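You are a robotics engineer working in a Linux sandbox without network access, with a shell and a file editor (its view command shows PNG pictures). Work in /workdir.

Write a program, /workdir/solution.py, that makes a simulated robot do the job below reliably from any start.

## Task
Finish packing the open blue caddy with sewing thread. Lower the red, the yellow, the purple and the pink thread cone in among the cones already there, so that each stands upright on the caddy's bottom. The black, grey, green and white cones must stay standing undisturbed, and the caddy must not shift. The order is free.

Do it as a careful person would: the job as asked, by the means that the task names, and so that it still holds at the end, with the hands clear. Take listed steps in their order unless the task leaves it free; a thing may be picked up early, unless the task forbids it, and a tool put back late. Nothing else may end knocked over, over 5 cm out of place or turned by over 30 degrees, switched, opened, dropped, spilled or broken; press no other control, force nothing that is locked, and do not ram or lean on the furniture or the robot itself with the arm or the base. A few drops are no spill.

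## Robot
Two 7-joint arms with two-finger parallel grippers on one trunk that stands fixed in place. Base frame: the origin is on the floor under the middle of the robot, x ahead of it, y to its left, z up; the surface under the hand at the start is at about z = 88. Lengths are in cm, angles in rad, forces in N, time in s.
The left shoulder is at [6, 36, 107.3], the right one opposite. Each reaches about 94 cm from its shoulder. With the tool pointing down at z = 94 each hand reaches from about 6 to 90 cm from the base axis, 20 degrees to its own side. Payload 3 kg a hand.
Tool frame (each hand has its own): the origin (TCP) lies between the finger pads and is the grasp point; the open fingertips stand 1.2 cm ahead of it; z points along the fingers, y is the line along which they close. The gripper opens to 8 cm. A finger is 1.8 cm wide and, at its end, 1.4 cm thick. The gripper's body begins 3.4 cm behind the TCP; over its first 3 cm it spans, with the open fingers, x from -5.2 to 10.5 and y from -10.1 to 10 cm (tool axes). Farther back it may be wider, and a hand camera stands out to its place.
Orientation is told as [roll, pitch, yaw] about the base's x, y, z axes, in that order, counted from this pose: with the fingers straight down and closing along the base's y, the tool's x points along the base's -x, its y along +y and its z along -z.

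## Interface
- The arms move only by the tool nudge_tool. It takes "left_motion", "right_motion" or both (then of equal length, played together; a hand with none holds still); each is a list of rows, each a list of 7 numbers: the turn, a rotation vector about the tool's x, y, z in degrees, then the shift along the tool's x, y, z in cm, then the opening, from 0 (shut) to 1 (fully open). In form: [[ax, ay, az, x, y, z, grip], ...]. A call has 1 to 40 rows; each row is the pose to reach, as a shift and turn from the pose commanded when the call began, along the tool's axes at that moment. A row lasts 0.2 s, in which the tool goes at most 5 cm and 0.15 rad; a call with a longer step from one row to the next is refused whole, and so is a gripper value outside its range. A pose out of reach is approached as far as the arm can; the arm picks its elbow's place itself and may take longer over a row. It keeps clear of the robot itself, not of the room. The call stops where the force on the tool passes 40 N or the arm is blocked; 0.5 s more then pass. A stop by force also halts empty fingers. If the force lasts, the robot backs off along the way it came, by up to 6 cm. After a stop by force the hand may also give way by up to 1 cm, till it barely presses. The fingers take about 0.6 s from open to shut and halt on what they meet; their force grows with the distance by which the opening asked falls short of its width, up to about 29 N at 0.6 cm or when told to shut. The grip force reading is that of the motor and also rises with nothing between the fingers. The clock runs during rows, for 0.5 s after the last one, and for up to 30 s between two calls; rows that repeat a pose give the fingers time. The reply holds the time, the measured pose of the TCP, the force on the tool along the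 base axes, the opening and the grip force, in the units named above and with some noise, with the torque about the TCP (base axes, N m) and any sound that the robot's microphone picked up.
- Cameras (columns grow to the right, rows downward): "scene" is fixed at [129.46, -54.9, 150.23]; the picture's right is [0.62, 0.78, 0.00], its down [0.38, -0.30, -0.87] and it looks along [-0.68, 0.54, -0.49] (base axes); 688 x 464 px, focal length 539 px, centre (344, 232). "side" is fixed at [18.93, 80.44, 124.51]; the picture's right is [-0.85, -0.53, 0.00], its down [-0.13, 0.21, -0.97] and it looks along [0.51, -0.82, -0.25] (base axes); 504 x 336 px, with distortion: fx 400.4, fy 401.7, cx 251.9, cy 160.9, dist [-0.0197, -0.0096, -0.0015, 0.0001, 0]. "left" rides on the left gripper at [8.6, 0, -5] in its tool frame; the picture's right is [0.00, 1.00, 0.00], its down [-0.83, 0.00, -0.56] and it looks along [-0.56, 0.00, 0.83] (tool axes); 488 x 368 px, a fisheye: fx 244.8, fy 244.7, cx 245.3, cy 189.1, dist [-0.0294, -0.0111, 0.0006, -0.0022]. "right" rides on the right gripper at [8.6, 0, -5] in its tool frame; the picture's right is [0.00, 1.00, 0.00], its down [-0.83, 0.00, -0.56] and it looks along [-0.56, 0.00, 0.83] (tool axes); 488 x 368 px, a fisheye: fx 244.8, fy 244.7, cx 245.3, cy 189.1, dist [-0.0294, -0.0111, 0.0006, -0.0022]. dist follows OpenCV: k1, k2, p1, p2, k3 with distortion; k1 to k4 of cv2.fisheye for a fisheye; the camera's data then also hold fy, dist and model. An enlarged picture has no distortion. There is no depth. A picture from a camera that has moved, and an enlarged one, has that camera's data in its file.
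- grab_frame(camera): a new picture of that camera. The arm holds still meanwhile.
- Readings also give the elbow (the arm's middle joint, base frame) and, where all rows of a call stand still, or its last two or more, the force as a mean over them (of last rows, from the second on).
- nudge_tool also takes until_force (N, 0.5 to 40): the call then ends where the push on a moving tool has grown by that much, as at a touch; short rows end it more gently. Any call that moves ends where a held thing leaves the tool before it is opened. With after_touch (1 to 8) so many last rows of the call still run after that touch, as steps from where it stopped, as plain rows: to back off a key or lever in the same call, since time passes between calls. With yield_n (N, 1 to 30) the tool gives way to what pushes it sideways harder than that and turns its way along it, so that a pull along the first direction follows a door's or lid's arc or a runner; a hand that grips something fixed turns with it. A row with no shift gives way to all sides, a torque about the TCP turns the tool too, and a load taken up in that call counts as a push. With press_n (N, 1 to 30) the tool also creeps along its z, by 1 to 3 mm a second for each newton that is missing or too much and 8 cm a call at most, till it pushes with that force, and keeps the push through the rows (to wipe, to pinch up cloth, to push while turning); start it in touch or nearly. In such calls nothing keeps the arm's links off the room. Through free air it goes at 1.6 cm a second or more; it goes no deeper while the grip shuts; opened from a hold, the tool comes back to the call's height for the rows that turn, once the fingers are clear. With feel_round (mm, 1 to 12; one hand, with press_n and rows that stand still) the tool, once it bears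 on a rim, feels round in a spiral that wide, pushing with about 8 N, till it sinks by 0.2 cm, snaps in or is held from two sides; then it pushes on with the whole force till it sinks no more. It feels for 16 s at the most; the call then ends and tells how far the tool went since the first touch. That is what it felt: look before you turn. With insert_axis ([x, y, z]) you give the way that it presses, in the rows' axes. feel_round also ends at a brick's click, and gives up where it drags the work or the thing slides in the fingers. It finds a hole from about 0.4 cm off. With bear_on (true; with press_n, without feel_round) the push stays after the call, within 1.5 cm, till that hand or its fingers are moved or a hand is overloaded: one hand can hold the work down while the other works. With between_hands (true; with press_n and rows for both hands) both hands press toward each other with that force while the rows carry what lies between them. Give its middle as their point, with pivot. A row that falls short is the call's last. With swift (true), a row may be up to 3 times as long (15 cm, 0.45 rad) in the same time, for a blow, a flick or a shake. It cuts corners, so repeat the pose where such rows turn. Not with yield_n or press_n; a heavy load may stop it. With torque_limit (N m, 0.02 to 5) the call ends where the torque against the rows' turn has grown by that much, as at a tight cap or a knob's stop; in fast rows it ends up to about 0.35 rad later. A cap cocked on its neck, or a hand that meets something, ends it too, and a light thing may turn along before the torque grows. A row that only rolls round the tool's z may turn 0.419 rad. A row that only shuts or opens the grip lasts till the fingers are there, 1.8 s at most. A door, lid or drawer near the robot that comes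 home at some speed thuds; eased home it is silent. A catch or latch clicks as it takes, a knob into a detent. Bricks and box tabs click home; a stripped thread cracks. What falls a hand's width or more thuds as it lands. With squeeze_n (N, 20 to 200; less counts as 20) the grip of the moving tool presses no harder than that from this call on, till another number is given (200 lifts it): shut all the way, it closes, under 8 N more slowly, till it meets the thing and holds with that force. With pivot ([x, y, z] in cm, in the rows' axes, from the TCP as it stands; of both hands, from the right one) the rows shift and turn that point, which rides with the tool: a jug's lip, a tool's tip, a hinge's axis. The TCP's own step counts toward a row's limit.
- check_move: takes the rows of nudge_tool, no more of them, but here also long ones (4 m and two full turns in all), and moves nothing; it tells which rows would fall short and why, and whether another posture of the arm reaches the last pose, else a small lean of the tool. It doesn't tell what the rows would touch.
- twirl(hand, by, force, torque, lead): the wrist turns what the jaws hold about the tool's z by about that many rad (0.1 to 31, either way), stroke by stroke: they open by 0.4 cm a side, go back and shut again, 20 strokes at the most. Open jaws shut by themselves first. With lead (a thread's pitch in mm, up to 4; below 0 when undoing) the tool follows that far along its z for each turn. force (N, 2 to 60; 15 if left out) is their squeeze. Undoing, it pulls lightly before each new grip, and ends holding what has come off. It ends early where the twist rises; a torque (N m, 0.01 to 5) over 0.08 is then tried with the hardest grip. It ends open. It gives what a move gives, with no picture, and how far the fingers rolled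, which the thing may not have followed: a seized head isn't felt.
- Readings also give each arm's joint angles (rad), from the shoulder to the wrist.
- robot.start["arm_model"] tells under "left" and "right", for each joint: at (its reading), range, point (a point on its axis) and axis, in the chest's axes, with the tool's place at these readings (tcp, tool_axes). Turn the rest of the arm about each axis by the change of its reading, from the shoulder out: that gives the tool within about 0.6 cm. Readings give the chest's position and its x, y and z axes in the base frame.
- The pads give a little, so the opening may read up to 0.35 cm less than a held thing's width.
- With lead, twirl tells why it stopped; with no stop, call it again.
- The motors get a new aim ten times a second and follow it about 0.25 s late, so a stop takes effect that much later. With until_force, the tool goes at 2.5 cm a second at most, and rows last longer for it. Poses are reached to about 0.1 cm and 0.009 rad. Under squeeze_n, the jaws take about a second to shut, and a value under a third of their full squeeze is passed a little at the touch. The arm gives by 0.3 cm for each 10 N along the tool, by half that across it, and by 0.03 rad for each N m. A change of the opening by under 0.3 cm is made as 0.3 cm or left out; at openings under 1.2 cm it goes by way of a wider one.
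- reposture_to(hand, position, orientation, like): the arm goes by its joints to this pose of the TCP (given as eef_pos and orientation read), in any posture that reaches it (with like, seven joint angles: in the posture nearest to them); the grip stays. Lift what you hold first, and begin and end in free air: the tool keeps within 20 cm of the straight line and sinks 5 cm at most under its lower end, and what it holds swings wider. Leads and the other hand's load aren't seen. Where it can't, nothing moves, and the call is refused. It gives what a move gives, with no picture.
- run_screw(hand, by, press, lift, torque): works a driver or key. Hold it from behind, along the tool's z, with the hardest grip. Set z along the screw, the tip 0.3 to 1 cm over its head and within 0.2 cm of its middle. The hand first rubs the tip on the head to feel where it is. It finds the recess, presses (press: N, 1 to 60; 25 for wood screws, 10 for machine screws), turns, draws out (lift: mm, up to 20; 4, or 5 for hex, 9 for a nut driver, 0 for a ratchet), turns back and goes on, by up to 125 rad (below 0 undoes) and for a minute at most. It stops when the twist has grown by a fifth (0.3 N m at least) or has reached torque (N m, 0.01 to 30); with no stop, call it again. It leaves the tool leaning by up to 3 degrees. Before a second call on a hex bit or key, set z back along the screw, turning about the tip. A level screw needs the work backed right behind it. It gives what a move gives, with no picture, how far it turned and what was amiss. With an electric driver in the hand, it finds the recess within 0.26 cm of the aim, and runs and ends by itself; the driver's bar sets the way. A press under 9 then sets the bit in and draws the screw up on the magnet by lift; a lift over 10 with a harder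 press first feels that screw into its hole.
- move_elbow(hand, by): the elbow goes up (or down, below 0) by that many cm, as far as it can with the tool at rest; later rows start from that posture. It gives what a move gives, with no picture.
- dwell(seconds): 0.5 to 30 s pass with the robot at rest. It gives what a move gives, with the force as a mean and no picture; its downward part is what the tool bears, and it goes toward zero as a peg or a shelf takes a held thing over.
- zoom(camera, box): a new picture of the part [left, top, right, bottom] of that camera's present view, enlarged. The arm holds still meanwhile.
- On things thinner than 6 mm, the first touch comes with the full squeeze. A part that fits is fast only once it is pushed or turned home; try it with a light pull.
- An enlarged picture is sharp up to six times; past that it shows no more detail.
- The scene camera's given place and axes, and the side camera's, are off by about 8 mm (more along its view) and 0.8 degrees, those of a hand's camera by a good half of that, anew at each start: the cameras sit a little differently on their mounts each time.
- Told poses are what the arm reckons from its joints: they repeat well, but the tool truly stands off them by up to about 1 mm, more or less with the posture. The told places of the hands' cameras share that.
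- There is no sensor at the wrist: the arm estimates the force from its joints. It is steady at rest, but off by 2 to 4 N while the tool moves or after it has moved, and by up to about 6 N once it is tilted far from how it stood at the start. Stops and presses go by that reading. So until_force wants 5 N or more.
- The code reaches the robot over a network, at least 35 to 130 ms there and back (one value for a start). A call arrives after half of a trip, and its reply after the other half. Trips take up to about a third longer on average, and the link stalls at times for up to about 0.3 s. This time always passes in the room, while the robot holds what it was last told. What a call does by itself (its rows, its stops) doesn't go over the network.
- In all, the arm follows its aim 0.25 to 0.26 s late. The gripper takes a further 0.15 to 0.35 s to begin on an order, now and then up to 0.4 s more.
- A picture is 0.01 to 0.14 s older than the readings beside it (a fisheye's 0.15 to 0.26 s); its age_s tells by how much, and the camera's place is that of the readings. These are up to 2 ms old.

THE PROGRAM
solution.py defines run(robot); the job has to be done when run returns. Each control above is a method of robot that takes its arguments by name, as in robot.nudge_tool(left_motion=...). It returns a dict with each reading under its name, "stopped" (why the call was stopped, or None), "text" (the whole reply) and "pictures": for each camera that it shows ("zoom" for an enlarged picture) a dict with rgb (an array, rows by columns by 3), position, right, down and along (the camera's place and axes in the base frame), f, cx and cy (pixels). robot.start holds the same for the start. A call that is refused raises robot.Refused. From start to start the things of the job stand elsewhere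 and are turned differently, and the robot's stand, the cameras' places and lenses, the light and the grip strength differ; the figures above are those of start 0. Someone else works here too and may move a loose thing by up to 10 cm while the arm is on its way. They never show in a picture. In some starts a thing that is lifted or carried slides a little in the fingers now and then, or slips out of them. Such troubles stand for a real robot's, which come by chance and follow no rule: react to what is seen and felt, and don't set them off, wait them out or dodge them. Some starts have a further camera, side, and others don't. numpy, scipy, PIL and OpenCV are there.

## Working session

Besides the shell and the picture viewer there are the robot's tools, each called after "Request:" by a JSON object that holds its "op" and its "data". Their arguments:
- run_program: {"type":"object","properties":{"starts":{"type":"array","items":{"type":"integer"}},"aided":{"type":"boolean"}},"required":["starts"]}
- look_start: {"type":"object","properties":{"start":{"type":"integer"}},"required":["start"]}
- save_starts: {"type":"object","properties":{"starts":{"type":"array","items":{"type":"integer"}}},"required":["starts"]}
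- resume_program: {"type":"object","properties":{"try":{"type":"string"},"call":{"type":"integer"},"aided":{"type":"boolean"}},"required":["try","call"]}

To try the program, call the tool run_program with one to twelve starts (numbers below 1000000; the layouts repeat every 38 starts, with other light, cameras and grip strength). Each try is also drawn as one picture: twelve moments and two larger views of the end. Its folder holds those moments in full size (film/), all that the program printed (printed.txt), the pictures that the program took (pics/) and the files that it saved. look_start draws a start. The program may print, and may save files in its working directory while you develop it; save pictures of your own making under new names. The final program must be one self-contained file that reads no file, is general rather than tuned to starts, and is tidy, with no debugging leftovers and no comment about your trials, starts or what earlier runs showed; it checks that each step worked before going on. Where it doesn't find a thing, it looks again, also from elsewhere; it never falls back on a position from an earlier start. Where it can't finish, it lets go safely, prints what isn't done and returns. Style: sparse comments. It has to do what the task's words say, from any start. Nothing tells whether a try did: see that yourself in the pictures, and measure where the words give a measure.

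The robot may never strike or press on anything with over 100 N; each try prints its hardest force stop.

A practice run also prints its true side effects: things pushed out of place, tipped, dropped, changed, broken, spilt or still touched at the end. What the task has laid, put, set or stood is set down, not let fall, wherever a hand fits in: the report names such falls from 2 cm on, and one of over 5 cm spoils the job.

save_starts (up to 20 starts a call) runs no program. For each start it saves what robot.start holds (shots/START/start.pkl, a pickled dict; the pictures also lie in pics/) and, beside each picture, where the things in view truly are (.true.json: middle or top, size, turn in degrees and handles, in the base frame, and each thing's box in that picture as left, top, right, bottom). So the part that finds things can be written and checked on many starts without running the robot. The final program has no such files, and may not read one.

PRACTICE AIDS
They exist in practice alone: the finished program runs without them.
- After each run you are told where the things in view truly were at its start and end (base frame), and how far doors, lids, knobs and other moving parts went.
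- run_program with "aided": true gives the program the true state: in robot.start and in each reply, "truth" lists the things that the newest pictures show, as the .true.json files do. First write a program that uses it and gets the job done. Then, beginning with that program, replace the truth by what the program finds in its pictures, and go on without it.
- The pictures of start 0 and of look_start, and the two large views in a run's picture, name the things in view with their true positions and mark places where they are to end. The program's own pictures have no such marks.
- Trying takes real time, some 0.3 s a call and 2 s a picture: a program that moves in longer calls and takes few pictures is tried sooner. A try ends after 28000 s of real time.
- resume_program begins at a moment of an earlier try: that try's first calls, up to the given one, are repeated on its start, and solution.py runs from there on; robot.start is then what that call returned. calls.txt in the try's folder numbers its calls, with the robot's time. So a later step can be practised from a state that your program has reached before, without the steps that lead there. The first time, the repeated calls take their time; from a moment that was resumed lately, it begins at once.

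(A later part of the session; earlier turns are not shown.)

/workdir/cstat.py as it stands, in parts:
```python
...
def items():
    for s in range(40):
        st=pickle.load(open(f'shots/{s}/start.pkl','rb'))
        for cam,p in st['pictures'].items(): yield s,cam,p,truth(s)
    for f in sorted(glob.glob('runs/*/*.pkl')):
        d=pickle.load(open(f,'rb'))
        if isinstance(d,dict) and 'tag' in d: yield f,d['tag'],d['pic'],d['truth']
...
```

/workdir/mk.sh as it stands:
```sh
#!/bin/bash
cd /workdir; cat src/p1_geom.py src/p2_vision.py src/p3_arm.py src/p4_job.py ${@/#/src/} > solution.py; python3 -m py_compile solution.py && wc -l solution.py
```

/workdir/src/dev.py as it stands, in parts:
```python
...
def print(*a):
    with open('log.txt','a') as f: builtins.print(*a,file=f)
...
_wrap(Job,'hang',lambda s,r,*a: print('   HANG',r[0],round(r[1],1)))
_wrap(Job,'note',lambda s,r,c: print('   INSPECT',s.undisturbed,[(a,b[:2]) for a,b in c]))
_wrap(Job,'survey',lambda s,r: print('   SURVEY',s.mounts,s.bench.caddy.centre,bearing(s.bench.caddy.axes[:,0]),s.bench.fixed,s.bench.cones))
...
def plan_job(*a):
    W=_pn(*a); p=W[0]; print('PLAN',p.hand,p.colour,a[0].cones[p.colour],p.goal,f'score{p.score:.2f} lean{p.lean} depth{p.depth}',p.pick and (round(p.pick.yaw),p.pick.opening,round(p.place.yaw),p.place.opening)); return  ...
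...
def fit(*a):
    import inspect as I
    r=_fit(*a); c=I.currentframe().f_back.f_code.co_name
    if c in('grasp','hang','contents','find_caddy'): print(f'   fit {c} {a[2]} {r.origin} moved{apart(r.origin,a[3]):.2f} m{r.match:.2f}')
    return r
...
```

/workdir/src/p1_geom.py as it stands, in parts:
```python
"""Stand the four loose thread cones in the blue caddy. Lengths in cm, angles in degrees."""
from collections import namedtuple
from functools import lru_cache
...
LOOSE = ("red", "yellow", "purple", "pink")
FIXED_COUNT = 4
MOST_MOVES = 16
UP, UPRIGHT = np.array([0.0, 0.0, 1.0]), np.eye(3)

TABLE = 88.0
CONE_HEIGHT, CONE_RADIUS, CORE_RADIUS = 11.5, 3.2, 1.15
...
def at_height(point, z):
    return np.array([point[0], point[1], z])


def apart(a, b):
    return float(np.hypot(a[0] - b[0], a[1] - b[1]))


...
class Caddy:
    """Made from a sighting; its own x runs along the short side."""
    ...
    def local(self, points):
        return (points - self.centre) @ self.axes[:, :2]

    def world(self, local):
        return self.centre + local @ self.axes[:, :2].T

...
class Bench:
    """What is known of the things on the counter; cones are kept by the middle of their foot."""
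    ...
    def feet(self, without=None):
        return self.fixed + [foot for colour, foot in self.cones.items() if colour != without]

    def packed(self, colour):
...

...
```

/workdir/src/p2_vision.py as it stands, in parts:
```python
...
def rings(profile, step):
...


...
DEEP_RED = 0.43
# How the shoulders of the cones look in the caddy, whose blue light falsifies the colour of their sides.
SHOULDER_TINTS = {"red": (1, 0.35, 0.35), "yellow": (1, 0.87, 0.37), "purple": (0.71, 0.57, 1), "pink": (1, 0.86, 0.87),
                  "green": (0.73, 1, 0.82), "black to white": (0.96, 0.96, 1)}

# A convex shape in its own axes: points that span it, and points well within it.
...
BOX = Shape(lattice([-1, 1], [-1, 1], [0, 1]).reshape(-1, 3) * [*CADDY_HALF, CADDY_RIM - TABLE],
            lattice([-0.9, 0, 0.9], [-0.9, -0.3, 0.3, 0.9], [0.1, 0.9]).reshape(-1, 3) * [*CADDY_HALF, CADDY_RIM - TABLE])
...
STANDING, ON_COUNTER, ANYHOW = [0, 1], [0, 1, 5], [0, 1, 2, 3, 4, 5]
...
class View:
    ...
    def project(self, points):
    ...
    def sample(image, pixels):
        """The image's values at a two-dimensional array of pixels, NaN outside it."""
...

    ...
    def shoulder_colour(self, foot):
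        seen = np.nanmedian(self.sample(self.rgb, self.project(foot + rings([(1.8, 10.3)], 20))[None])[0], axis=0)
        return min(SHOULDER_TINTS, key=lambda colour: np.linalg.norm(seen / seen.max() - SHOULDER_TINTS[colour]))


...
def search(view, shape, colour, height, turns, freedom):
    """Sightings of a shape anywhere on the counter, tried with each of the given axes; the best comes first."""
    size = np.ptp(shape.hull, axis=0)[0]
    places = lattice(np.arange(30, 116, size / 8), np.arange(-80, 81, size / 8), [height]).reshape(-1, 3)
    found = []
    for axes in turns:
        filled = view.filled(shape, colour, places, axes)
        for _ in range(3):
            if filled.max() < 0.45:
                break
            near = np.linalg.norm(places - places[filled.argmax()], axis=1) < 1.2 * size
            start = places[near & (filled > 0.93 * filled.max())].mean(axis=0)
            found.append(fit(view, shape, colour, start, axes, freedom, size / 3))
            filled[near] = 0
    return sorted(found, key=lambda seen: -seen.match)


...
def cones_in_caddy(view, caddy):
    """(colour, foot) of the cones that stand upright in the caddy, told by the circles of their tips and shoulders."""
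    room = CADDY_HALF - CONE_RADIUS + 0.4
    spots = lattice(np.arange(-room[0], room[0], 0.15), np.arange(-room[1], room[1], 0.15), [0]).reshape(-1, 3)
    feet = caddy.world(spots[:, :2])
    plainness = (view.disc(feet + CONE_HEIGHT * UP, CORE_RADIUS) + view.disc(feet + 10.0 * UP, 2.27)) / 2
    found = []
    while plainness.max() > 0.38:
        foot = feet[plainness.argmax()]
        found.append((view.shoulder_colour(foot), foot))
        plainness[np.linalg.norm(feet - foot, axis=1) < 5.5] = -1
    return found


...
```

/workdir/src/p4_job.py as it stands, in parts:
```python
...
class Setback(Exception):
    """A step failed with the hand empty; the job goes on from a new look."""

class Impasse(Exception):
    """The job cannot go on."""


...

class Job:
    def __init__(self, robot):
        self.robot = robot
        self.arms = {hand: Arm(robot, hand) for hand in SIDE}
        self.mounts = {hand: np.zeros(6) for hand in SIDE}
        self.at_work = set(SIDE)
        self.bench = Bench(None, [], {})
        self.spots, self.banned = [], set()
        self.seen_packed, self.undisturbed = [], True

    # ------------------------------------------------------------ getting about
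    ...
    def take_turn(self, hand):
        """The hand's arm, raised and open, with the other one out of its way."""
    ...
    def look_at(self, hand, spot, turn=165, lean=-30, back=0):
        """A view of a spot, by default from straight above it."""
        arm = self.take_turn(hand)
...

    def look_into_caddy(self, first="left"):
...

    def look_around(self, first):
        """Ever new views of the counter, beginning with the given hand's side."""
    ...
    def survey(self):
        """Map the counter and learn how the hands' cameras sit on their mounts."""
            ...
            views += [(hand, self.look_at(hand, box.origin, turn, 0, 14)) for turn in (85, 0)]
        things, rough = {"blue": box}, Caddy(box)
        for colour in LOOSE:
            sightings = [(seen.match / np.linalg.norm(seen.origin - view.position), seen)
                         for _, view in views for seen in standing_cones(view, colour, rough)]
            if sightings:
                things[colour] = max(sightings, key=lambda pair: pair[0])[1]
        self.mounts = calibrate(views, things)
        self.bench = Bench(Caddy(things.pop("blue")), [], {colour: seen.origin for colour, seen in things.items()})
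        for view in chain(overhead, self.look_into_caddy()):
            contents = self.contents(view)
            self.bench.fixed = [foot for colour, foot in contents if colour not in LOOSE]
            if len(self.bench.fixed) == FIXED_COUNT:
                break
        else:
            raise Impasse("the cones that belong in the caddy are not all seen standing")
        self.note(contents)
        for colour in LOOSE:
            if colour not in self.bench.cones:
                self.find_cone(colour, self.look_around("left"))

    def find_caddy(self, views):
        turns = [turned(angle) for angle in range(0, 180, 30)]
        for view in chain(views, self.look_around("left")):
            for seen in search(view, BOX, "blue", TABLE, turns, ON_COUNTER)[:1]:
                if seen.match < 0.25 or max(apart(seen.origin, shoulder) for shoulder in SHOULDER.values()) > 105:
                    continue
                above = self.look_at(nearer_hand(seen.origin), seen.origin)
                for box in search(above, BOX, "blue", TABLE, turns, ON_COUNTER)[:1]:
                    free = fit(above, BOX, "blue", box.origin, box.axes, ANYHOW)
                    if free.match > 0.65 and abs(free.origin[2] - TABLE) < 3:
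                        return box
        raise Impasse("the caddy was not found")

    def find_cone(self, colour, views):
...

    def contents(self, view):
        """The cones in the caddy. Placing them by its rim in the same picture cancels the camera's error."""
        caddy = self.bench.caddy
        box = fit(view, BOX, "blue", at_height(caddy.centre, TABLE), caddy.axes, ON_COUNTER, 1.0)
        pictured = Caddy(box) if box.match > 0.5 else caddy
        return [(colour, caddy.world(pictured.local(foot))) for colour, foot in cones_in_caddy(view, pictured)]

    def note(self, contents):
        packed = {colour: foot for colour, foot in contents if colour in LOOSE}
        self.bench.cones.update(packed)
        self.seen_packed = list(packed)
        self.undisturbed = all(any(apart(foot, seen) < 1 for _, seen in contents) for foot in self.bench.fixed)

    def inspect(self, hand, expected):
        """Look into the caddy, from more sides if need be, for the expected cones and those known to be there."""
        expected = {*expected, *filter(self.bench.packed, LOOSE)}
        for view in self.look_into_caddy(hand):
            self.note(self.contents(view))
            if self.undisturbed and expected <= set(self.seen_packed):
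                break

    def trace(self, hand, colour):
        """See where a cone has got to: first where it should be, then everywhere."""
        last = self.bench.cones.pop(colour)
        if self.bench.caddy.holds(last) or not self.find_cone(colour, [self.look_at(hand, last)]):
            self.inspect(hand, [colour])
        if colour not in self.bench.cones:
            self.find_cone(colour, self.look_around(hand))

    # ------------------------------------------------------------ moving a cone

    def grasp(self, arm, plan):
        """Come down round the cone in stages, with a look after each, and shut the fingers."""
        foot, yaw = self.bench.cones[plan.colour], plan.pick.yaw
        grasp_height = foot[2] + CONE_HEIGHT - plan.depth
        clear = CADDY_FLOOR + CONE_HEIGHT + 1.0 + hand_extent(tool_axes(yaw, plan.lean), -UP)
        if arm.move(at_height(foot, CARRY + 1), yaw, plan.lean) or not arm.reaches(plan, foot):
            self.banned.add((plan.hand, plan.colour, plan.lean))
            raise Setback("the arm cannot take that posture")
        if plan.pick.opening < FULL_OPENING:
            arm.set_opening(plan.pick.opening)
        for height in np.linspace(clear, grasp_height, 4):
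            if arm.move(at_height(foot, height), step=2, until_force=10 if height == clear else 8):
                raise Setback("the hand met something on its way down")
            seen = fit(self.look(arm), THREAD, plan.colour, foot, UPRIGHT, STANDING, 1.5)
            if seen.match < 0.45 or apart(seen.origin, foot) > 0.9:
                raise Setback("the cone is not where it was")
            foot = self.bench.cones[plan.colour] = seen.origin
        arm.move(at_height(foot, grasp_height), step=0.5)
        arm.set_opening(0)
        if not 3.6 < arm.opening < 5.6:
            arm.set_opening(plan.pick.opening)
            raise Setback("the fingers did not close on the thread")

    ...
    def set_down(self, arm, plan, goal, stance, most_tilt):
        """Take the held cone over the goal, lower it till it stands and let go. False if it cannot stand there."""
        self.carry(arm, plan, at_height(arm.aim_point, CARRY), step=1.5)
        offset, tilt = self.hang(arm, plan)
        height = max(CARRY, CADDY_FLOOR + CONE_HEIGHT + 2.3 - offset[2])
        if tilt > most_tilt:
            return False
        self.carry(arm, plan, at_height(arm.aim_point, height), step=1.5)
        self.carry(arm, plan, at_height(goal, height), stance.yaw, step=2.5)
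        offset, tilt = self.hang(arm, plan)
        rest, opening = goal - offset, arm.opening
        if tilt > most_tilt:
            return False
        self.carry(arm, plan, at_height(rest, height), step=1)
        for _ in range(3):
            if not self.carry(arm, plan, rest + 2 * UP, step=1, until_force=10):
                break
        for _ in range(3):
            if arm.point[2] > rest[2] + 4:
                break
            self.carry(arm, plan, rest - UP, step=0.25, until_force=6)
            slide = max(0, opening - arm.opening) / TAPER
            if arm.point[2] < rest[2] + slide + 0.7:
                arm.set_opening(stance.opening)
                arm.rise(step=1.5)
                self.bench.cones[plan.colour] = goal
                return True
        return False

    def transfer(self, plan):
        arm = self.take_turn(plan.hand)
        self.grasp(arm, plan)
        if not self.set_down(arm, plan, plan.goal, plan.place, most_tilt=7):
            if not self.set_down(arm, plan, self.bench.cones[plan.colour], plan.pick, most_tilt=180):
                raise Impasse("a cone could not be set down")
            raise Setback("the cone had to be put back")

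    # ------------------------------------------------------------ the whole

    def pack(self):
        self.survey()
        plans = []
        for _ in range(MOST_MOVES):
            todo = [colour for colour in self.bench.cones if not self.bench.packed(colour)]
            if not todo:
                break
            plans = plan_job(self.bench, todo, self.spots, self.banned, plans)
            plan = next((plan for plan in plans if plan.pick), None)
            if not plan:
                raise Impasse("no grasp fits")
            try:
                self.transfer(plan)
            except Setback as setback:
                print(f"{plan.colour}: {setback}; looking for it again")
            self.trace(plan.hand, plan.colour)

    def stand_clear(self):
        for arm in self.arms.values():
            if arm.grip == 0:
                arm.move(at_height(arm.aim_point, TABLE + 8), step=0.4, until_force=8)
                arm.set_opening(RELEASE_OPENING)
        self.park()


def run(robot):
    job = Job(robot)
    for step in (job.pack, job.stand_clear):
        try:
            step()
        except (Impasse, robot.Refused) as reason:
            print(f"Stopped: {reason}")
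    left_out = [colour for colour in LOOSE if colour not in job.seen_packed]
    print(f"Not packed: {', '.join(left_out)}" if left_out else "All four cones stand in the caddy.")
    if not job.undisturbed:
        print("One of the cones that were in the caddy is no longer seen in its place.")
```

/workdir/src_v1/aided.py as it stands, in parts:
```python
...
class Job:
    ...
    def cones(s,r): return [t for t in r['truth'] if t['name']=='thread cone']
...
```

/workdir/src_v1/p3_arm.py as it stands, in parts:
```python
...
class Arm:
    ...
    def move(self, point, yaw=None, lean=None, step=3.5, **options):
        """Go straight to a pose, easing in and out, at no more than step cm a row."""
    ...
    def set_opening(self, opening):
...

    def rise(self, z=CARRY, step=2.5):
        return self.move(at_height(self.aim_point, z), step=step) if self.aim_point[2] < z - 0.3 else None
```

```bash
cd /workdir && cat rel.py; cat t6.py; cat tplan.py; cat kin.py | head -60
```

```text
import numpy as np
MODE='one'
def run(robot):
    HAND=min(('left','right'),key=lambda h:robot.start[h+'_opening'])
    def show(tag,r):
        p=np.array(r[HAND+'_eef_pos']); T=[t for t in r.get('truth',[]) if t['name']=='thread cone']
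        t=min(T,key=lambda t:np.linalg.norm(np.array(t['centre'])-p)) if T else None
        print(tag,r['time'],p,r[HAND+'_opening'],r[HAND+'_contact_force'],t and (t['centre'],t['tilt'],t['foot_top_z']))
    show('start',robot.start)
    op=robot.start[HAND+'_opening']
    go=lambda rows,**k: robot.nudge_tool(**{HAND+'_motion':rows},**k)
    if MODE=='steps':
        for o in (op-.3,op,op+.35,op+.7,op+1.1,6.6): show(f'{o:.2f}',go([[0,0,0,0,0,0,o/8]]))
    if MODE=='one': show('one',go([[0,0,0,0,0,0,6.6/8]]))
    if MODE=='two':
        for o in (op+.4,6.6): show(f'{o:.2f}',go([[0,0,0,0,0,0,o/8]]))
    show('dwell',robot.dwell(seconds=1))
import re,glob,numpy as np
# cone movement between touch-down and after the rise
for f in sorted(glob.glob('runs/01*/log.txt')):
    L=[l for l in open(f) if re.match(r'\s+\d+\.\d [lr] tcp',l)]
    for i,l in enumerate(L[:-3]):
        if 'force on the tool changed' in l and 'cone[' in l:
            g=lambda l,k:np.array([float(x) for x in re.search(k+r'\[([^\]]*)\]',l).group(1).replace(',',' ').split()])
            op=lambda l:float(re.search(r' op([\d.]+)',l).group(1))
            if op(L[i+1])>op(l)+.3:
                c=[g(x,'cone') for x in L[i:i+3]]
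                d1=np.linalg.norm((c[1]-c[0])[:2]); d2=np.linalg.norm((c[2]-c[1])[:2])
                if d1>.25 or d2>.2: print(f[5:16],l[:100].strip(),g(l,'rel'),op(L[i+1]),f'{d1:.2f} {d2:.2f}')
import time,sys
exec(open('src/p1_geom.py').read())
from kin import truth
mode=sys.argv[1]
for s in ([int(a) for a in sys.argv[2:]] or range(38)):
    T=truth(s); cones=[t['centre'] for t in T if t['name']=='thread cone']
    fixed=[at_height(c,CADDY_FLOOR) for c in cones if c[2]>94]; c=np.mean(fixed,0)+np.random.normal(0,.1,3); fixed=[f+at_height(np.random.normal(0,.1,2),0) for f in fixed]
    loose=sorted([at_height(c,TABLE) for c in cones if c[2]<94],key=lambda p:-p[1])
    b=Bench(Caddy(c[0],c[1],0),fixed,dict(zip('ABCD',loose)))
    if mode=='j':
        rng=np.random.default_rng()
        for k in 'ABCD':
            for _ in range(50):
                p=b.cones[k]+rng.uniform(4,10)*heading(rng.uniform(0,360))
                if 45<p[0]<99 and b.caddy.outside(p)>4 and min(apart(p,f) for f in b.feet(k))>7.5: b.cones[k]=p; break
    t=time.time(); out=[]
    todo=list(b.cones); W=[]
    while todo:
        W=plan_job(b,todo,set(),W); p=W[0]
        if p.pick is None: out.append(f'RELAY {b.cones[p.colour][:2].round()} spot {b.caddy.local(p.goal).round(1)}')
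        else:
            c1=column_clearance(b,p.hand,p.colour,b.cones[p.colour],tool_axes(p.pick.yaw,p.lean),p.depth,p.pick.opening); c2=column_clearance(b,p.hand,p.colour,p.goal,tool_axes(p.place.yaw,p.lean),p.depth,p.place.opening)
            out.append(f'{p.hand[0]}{b.caddy.local(p.goal).round(1)} l{p.lean}{"*"*(p.depth<2)} {min(c1,1.5):.1f}{"n"*(p.pick.opening<8)}/{c2:.1f}{"n"*(p.place.opening<6)}')
        b.cones[p.colour]=p.goal+np.r_[np.random.normal(0,.15,2),0]; todo.remove(p.colour)
    print(s,round(b.caddy.centre[0]),f'{time.time()-t:.0f}s',' | '.join(out),flush=True)
import numpy as np, pickle, json, glob
from scipy.spatial.transform import Rotation as Rot
def truth(s):
    th={}
    for f in glob.glob(f'shots/{s}/pics/*.true.json'):
        for t in json.load(open(f))['things']:
            if 'centre' in t: th[(t['name'],tuple(t['centre']))]=t
    return list(th.values())
```

```bash
cd /workdir && cp -r src src_v2 && python3 - <<'E'
import re
def sub(path,a,b):
    s=open(path).read(); assert s.count(a)==1,(path,a,s.count(a)); open(path,'w').write(s.replace(a,b))
p1,p2,p3,p4=[f'src/{n}.py' for n in ('p1_geom','p2_vision','p3_arm','p4_job')]
sub(p1,'''FIXED_COUNT = 4
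MOST_MOVES = 16
''','''FIXED = ("black", "grey", "green", "white")
MOST_TRIES = 8
''')
sub(p1,'from collections import namedtuple','from collections import Counter, namedtuple')
sub(p2,'''# How the shoulders of the cones look in the caddy, whose blue light falsifies the colour of their sides.
SHOULDER_TINTS = {"red": (1, 0.35, 0.35), "yellow": (1, 0.87, 0.37), "purple": (0.71, 0.57, 1), "pink": (1, 0.86, 0.87),
                  "green": (0.73, 1, 0.82), "black to white": (0.96, 0.96, 1)}
''','''# The colour of a cone's shoulder against that of its white tip. The caddy's blue light falsifies that of its side.
SHOULDER_TINTS = {"red": (0.67, 0.24, 0.23), "yellow": (0.84, 0.74, 0.31), "purple": (0.42, 0.33, 0.58),
                  "pink": (0.84, 0.72, 0.73), "black": (0.24, 0.23, 0.24), "grey": (0.56, 0.57, 0.58),
                  "green": (0.40, 0.54, 0.44), "white": (0.91, 0.92, 0.93)}
''')
sub(p2,'''        seen = np.nanmedian(self.sample(self.rgb, self.project(foot + rings([(1.8, 10.3)], 20))[None])[0], axis=0)
        return min(SHOULDER_TINTS, key=lambda colour: np.linalg.norm(seen / seen.max() - SHOULDER_TINTS[colour]))
''','''        circles = rings([(1.8, 10.3), (0.9, CONE_HEIGHT)], 20).reshape(2, -1, 3)
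        shoulder, tip = np.nanmedian(self.sample(self.rgb, self.project(foot + circles)), axis=1)
        errors = shoulder / (tip + 1) - np.array(list(SHOULDER_TINTS.values()))
        return list(SHOULDER_TINTS)[np.linalg.norm(errors - 0.7 * errors.mean(axis=1, keepdims=True), axis=1).argmin()]
''')
sub(p3,'''    def rise(self''','''    def release(self, opening):
        """Open little by little, or the cone follows one of the fingers."""
        for step in np.arange(self.opening + 0.4, opening - 0.3, 0.4)[:2]:
            self.set_opening(step)
        self.set_opening(opening)

    def rise(self''')
sub(p4,'''class Impasse(''','''class Obstacle(Setback):
    """A step failed in a way that puts the whole map in doubt."""


class Impasse(''')
sub(p4,'''            if len(self.bench.fixed) == FIXED_COUNT:
''','''            if len(self.bench.fixed) == len(FIXED):
''')
sub(p4,'''        pictured = Caddy(box) if box.match > 0.5 else caddy
''','''        pictured = Caddy(box) if box.match > 0.5 else caddy
''')
sub(p4,'''            if arm.move(at_height(foot, height), step=2, until_force=10 if height == clear else 8):
                raise Setback(''','''            if arm.move(at_height(foot, height), step=2, until_force=10 if height == clear else 8):
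                raise Obstacle(''')
sub(p4,'''                arm.set_opening(stance.opening)
                arm.rise''','''                arm.release(stance.opening)
                arm.rise''')
E
grep -n "fixed" src/*.py
```

```text
src/aided.py:28:        b.fixed=[at_height(c,CADDY_FLOOR) for c in T if c[2]>94]; c=np.mean(b.fixed,0); b.caddy=Caddy(c[0],c[1],0)
src/dev.py:29:_wrap(Job,'survey',lambda s,r: print('   SURVEY',s.mounts,s.bench.caddy.centre,bearing(s.bench.caddy.axes[:,0]),s.bench.fixed,s.bench.cones))
src/p1_geom.py:153:    def __init__(self, caddy, fixed, cones):
src/p1_geom.py:154:        self.caddy, self.fixed, self.cones = caddy, fixed, cones
src/p1_geom.py:157:        return Bench(self.caddy, self.fixed, {**self.cones, colour: foot})
src/p1_geom.py:160:        return self.fixed + [foot for colour, foot in self.cones.items() if colour != without]
src/p4_job.py:103:            self.bench.fixed = [foot for colour, foot in contents if colour not in LOOSE]
src/p4_job.py:104:            if len(self.bench.fixed) == len(FIXED):
src/p4_job.py:145:        self.undisturbed = all(any(apart(foot, seen) < 1 for _, seen in contents) for foot in self.bench.fixed)
```

```bash
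cd /workdir && grep -h "fit contents" runs/01[01]*/log.txt | sed 's/.*moved//' | awk '{print $1}' | sort -n | awk '{a[NR]=$1} END{print NR,a[int(NR/2)],a[int(NR*.9)],a[int(NR*.98)],a[NR]}'; grep -h "fit contents" runs/01[01]*/log.txt | sed 's/.* m0/0/;s/.* m1/1/' | sort -n | head -5; grep -h -B1 -A12 "slipped" runs/011_start5[2-9]/log.txt | cut -c1-220 | head -60
```

```text
61 0.06 0.12 0.14 0.16
0.73
0.76
0.85
0.90
0.91
  103.9 r tcp[ 86.85 -52.7  104.8 ] err0.01 y-12 l40 op5.75 f[2.6, 0.4, 1.6] rel[  0.15   1.8  -11.1 ] cone[87.0, -50.9, 93.7] tilt0 
pink: the cone slipped out; looking for it again
  107.7 r tcp[ 86.88 -52.75 111.51] err0.06 y-12 l40 op5.75 f[1.7, 0.9, 1.3] rel[  0.12   1.85 -17.81] cone[87.0, -50.9, 93.7] tilt0 
  108.9 r tcp[ 86.88 -52.75 111.5 ] err0.04 y-12 l40 op7.95 f[1.7, 0.9, 1.4] rel[  0.12   1.85 -17.8 ] cone[87.0, -50.9, 93.7] tilt0 
  112.6 r tcp[ 79.72 -50.59 113.45] err0.04 y71 l5 op7.95 f[0.6, -0.5, 0.4] rel[  7.28  -0.31 -19.75] cone[87.0, -50.9, 93.7] tilt0 
  116.4 r tcp[ 82.42 -50.44 115.36] err0.04 y153 l-30 op7.95 f[3.3, 1.6, 1.1] rel[  4.58  -0.46 -21.66] cone[87.0, -50.9, 93.7] tilt0 
   look 16 look_at_trace
PLAN right pink [ 86.97 -50.88  88.  ] [89.12 -2.4  88.4 ] score0.34 lean40 depth2.4 (-10, 8.0, 2, 6.6)
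  123.5 r tcp[ 79.67 -49.74 113.93] err0.02 y71 l5 op7.95 f[1.5, 2.1, 1.4] rel[  7.33  -1.16 -20.23] cone[87.0, -50.9, 93.7] tilt0 
  127.3 r tcp[ 87.02 -50.82 112.53] err0.08 y-10 l40 op7.95 f[1.9, 1.8, 0.7] rel[ -0.02  -0.08 -18.83] cone[87.0, -50.9, 93.7] tilt0 
   CHECK every row is in reach
  131.4 r tcp[ 86.96 -50.88 104.4 ] err0.02 y-10 l40 op7.95 f[1.0, 0.4, 2.4] rel[  0.04  -0.02 -10.7 ] cone[87.0, -50.9, 93.7] tilt0 
   look 17 grasp_transfer
   fit grasp pink [ 86.85 -50.92  88.  ] moved0.13 m0.75
--
  143.6 r tcp[ 86.89 -50.88 103.82] err0.04 y-11 l40 op5.69 f[1.8, 0.6, 1.5] rel[  0.11  -0.12 -10.12] cone[87.0, -51.0, 93.7] tilt0 
pink: the cone slipped out; looking for it again
  147.7 r tcp[ 86.9  -50.86 111.49] err0.02 y-11 l40 op5.69 f[1.6, 0.7, 0.9] rel[  0.1   -0.14 -17.79] cone[87.0, -51.0, 93.7] tilt0 
  148.6 r tcp[ 86.91 -50.86 111.48] err0.03 y-11 l40 op7.99 f[1.7, 0.7, 1.0] rel[  0.09  -0.14 -17.78] cone[87.0, -51.0, 93.7] tilt0 
  152.5 r tcp[ 79.94 -49.01 113.46] err0.10 y72 l5 op7.99 f[-0.1, 1.3, 2.5] rel[  7.06  -1.99 -19.76] cone[87.0, -51.0, 93.7] tilt0 
  156.3 r tcp[ 82.35 -48.73 115.4 ] err0.07 y155 l-30 op7.99 f[1.3, 0.2, 0.7] rel[  4.65  -2.27 -21.7 ] cone[87.0, -51.0, 93.7] tilt0 
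   look 21 look_at_trace
PLAN right pink [ 86.96 -51.1   88.  ] [89.12 -2.4  88.4 ] score0.34 lean40 depth2.4 (-11, 8.0, 2, 6.6)
  164.4 r tcp[ 79.83 -49.07 114.  ] err0.07 y72 l5 op7.99 f[0.6, 1.1, 1.2] rel[  7.17  -1.93 -20.3 ] cone[87.0, -51.0, 93.7] tilt0 
  168.2 r tcp[ 86.96 -51.1  112.5 ] err0.00 y-11 l40 op7.99 f[2.2, 2.4, 0.9] rel[  0.04   0.1  -18.8 ] cone[87.0, -51.0, 93.7] tilt0 
   CHECK every row is in reach
  172.2 r tcp[ 86.98 -51.1  104.32] err0.06 y-11 l40 op7.99 f[3.3, 1.2, 3.3] rel[  0.02   0.1  -10.62] cone[87.0, -51.0, 93.7] tilt0 
   look 22 grasp_transfer
   fit grasp pink [ 86.87 -51.03  88.  ] moved0.11 m0.77
--
  249.4 l tcp[ 63.11  22.01 106.3 ] err0.04 y-194 l-20 op5.72 f[0.0, 0.9, 1.8] rel[  0.29   0.79 -12.6 ] cone[63.4, 22.8, 93.7] tilt0 
red: the cone slipped out; looking for it again
  253.2 l tcp[ 63.08  21.97 111.49] err0.04 y-194 l-20 op5.72 f[0.3, -0.2, 2.7] rel[  0.32   0.83 -17.79] cone[63.4, 22.8, 93.7] tilt0 
  254.4 l tcp[ 63.09  21.97 111.49] err0.03 y-194 l-20 op8.0 f[0.3, -0.1, 2.8] rel[  0.31   0.83 -17.79] cone[63.4, 22.8, 93.7] tilt0 
  256.2 l tcp[ 58.17  21.86 115.34] err0.05 y-179 l-30 op8.0 f[0.5, 0.2, 1.1] rel[  5.23   0.94 -21.64] cone[63.4, 22.8, 93.7] tilt0 
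   look 33 look_at_trace
PLAN left red [63.34 22.82 88.  ] [83.77  3.74 88.4 ] score0.55 lean-20 depth2.4 (-193, 8.0, -173, 6.6)
  259.9 l tcp[ 63.33  22.79 112.45] err0.06 y-193 l-20 op8.0 f[-0.3, 0.6, 4.4] rel[  0.07   0.01 -18.75] cone[63.4, 22.8, 93.7] tilt0 
   CHECK every row is in reach
  264.8 l tcp[ 63.36  22.83 102.29] err0.05 y-193 l-20 op8.0 f[0.4, 0.9, 2.8] rel[ 0.04 -0.03 -8.59] cone[63.4, 22.8, 93.7] tilt0 
   look 34 grasp_transfer
   fit grasp red [63.25 22.82 88.  ] moved0.08 m0.62
  266.4 l tcp[ 63.28  22.84 100.62] err0.05 y-193 l-20 op8.0 f[-0.8, 0.9, 2.3] rel[ 0.12 -0.04 -6.92] cone[63.4, 22.8, 93.7] tilt0 
   look 35 grasp_transfer
--
  383.3 l tcp[ 91.75  44.1  108.87] err0.02 y6 l25 op5.71 f[-1.4, 0.2, 2.6] rel[  0.15  -0.1  -15.17] cone[91.9, 44.0, 93.7] tilt0 
yellow: the cone slipped out; looking for it again
  386.9 l tcp[ 91.12  44.   111.48] err0.05 y6 l25 op5.71 f[-0.3, 0.6, 1.5] rel[  0.78   0.   -17.78] cone[91.9, 44.0, 93.7] tilt0 
  388.1 l tcp[ 91.12  44.   111.47] err0.04 y6 l25 op8.0 f[-0.3, 0.6, 1.5] rel[  0.78   0.   -17.77] cone[91.9, 44.0, 93.7] tilt0 
  391.9 l tcp[ 80.41  42.42 113.48] err0.07 y-77 l-2 op8.0 f[0.1, 0.7, 1.9] rel[ 11.49   1.58 -19.78] cone[91.9, 44.0, 93.7] tilt0 
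  395.6 l tcp[ 87.05  42.36 115.37] err0.05 y-160 l-30 op8.0 f[-0.9, 3.0, 2.2] rel[  4.85   1.64 -21.67] cone[91.9, 44.0, 93.7] tilt0 
   look 52 look_at_trace
PLAN left yellow [91.98 44.11 88.  ] [78.07 -1.57 88.4 ] score0.60 lean20 depth2.4 (5, 8.0, -28, 5.7)
  400.0 l tcp[ 80.06  42.46 113.88] err0.08 y-77 l-5 op8.0 f[1.3, 0.9, 2.8] rel[ 11.84   1.54 -20.18] cone[91.9, 44.0, 93.7] tilt0 
  403.8 l tcp[ 88.94  43.89 112.47] err0.08 y5 l20 op8.0 f[-1.9, 0.9, 2.6] rel[  2.96   0.11 -18.77] cone[91.9, 44.0, 93.7] tilt0 
   CHECK every row is in reach
  408.8 l tcp[ 91.34  44.02 102.33] err0.03 y5 l20 op8.0 f[-0.4, 0.4, 2.9] rel[ 0.56 -0.02 -8.63] cone[91.9, 44.0, 93.7] tilt0 
   look 53 grasp_transfer
   fit grasp yellow [92.04 44.03 88.  ] moved0.10 m0.87
--
```

```bash
cd /workdir && python3 - <<'E'
def sub(path,a,b):
    s=open(path).read(); assert s.count(a)==1,(path,a,s.count(a)); open(path,'w').write(s.replace(a,b))
p1,p2,p3,p4=[f'src/{n}.py' for n in ('p1_geom','p2_vision','p3_arm','p4_job')]
sub(p1,'''        return self.fixed + [foot for colour, foot in self.cones.items() if colour != without]
''','''        return [foot for colour, foot in {**self.fixed, **self.cones}.items() if colour != without]
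''')
sub(p2,'''    """(colour, foot) of the cones that stand upright in the caddy, told by the circles of their tips and shoulders."""''',
'''    """The feet, by colour, of the cones that stand in the caddy, told by the circles of their tips and shoulders."""''')
sub(p2,'''    found = []
    while plainness.max() > 0.38:
        foot = feet[plainness.argmax()]
        found.append((view.shoulder_colour(foot), foot))
''','''    found = {}
    while plainness.max() > 0.38:
        foot = feet[plainness.argmax()]
        found.setdefault(view.shoulder_colour(foot), foot)
''')
sub(p4,'self.bench = Bench(None, [], {})','self.bench = Bench(None, {}, {})')
sub(p4,'''        self.seen_packed, self.undisturbed = [], True
''','''        self.seen_packed, self.first_places, self.disturbed = set(), {}, set()
''')
s=open(p4).read()
a=s.index('        self.bench = Bench(Caddy(things.pop("blue"))'); b=s.index('    def find_caddy')
s=s[:a]+'''        self.bench = Bench(Caddy(things.pop("blue")), {}, {colour: seen.origin for colour, seen in things.items()})
        for view in chain(overhead, self.look_into_caddy()):
            contents = self.contents(view)
            if all(colour in contents for colour in FIXED):
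                break
        else:
            raise Impasse("the cones that belong in the caddy are not all seen standing")
        self.bench.fixed = {colour: contents[colour] for colour in FIXED}
        self.first_places = self.first_places or self.bench.fixed
        self.note(contents)
        for colour in LOOSE:
            if colour not in self.bench.cones:
                self.find_cone(colour, self.look_around("left"))

'''+s[b:]
a=s.index('    def contents'); b=s.index('    # ------------------------------------------------------------ moving a cone')
s=s[:a]+'''    def contents(self, view):
        """The cones in the caddy. Placing them by its rim in the same picture cancels the camera's error."""
        caddy = self.bench.caddy
        box = fit(view, BOX, "blue", at_height(caddy.centre, TABLE), caddy.axes, ON_COUNTER, 1.0)
        pictured = Caddy(box) if box.match > 0.5 and apart(box.origin, caddy.centre) < 0.5 else caddy
        return {colour: caddy.world(pictured.local(foot)) for colour, foot in cones_in_caddy(view, pictured).items()}

    def note(self, contents):
        self.seen_packed = set(LOOSE) & set(contents)
        self.bench.cones.update({colour: contents[colour] for colour in sorted(self.seen_packed)})
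        self.disturbed = set(strayed(self.first_places, contents))

    def inspect(self, hand):
        """Look into the caddy, from more sides if need be; True if all that should be there is in its place."""
        expected = {colour: foot for colour, foot in self.bench.cones.items() if self.bench.packed(colour)}
        for view in self.look_into_caddy(hand):
            contents = self.contents(view)
            self.note(contents)
            if not strayed(self.bench.fixed, contents) and set(expected) <= set(contents):
                return True
        return False

    def trace(self, hand, colour):
        """See where a cone has got to; if it or the caddy's contents are amiss, map everything anew."""
        if not self.bench.packed(colour):
            last = self.bench.cones.pop(colour)
            self.find_cone(colour, (self.look_at(hand, last, *pose) for pose in ((0, 0, 14), (60, 0, 14))))
        if not self.inspect(hand) or colour not in self.bench.cones:
            self.survey()

'''+s[b:]
a=s.index('    def transfer'); b=s.index('    def stand_clear')
s=s[:a]+'''    def transfer(self, plan):
        arm = self.take_turn(plan.hand)
        self.grasp(arm, plan)
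        if not self.set_down(arm, plan, plan.goal, plan.place, most_tilt=7):
            if not self.set_down(arm, plan, self.bench.cones[plan.colour], plan.pick, most_tilt=180):
                raise Impasse("a cone could not be set down")
            raise Obstacle("the cone had to be put back")

    # ------------------------------------------------------------ the whole

    def pack(self):
        self.survey()
        plans, tries = [], Counter()
        while True:
            todo = [colour for colour in self.bench.cones if not self.bench.packed(colour) and tries[colour] < MOST_TRIES]
            if not todo:
                return
            plans = plan_job(self.bench, todo, self.spots, self.banned, plans)
            plan = next((plan for plan in plans if plan.pick), None)
            if not plan:
                raise Impasse("no grasp fits")
            tries[plan.colour] += 1
            try:
                self.transfer(plan)
            except Setback as setback:
                print(f"{plan.colour}: {setback}; looking for it again")
                if isinstance(setback, Obstacle):
                    self.banned.add((plan.hand, plan.colour, plan.lean))
                    self.survey()
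                    continue
            self.trace(plan.hand, plan.colour)

'''+s[b:]
s=s.replace('''    if not job.undisturbed:
        print("One of the cones that were in the caddy is no longer seen in its place.")''','''    if job.disturbed:
        print(f"No longer seen in its place: {', '.join(sorted(job.disturbed))}")''')
s=s.replace('''class Job:
''','''def strayed(places, seen):
    return [colour for colour, foot in places.items() if colour not in seen or apart(seen[colour], foot) > 0.6]


class Job:
''')
open(p4,'w').write(s)
sub('src/dev.py',"print('   INSPECT',s.undisturbed,[(a,b[:2]) for a,b in c])","print('   INSPECT',s.disturbed,[(a,b[:2]) for a,b in c.items()])")
E
./mk.sh dev.py
```

```text
991 solution.py
```

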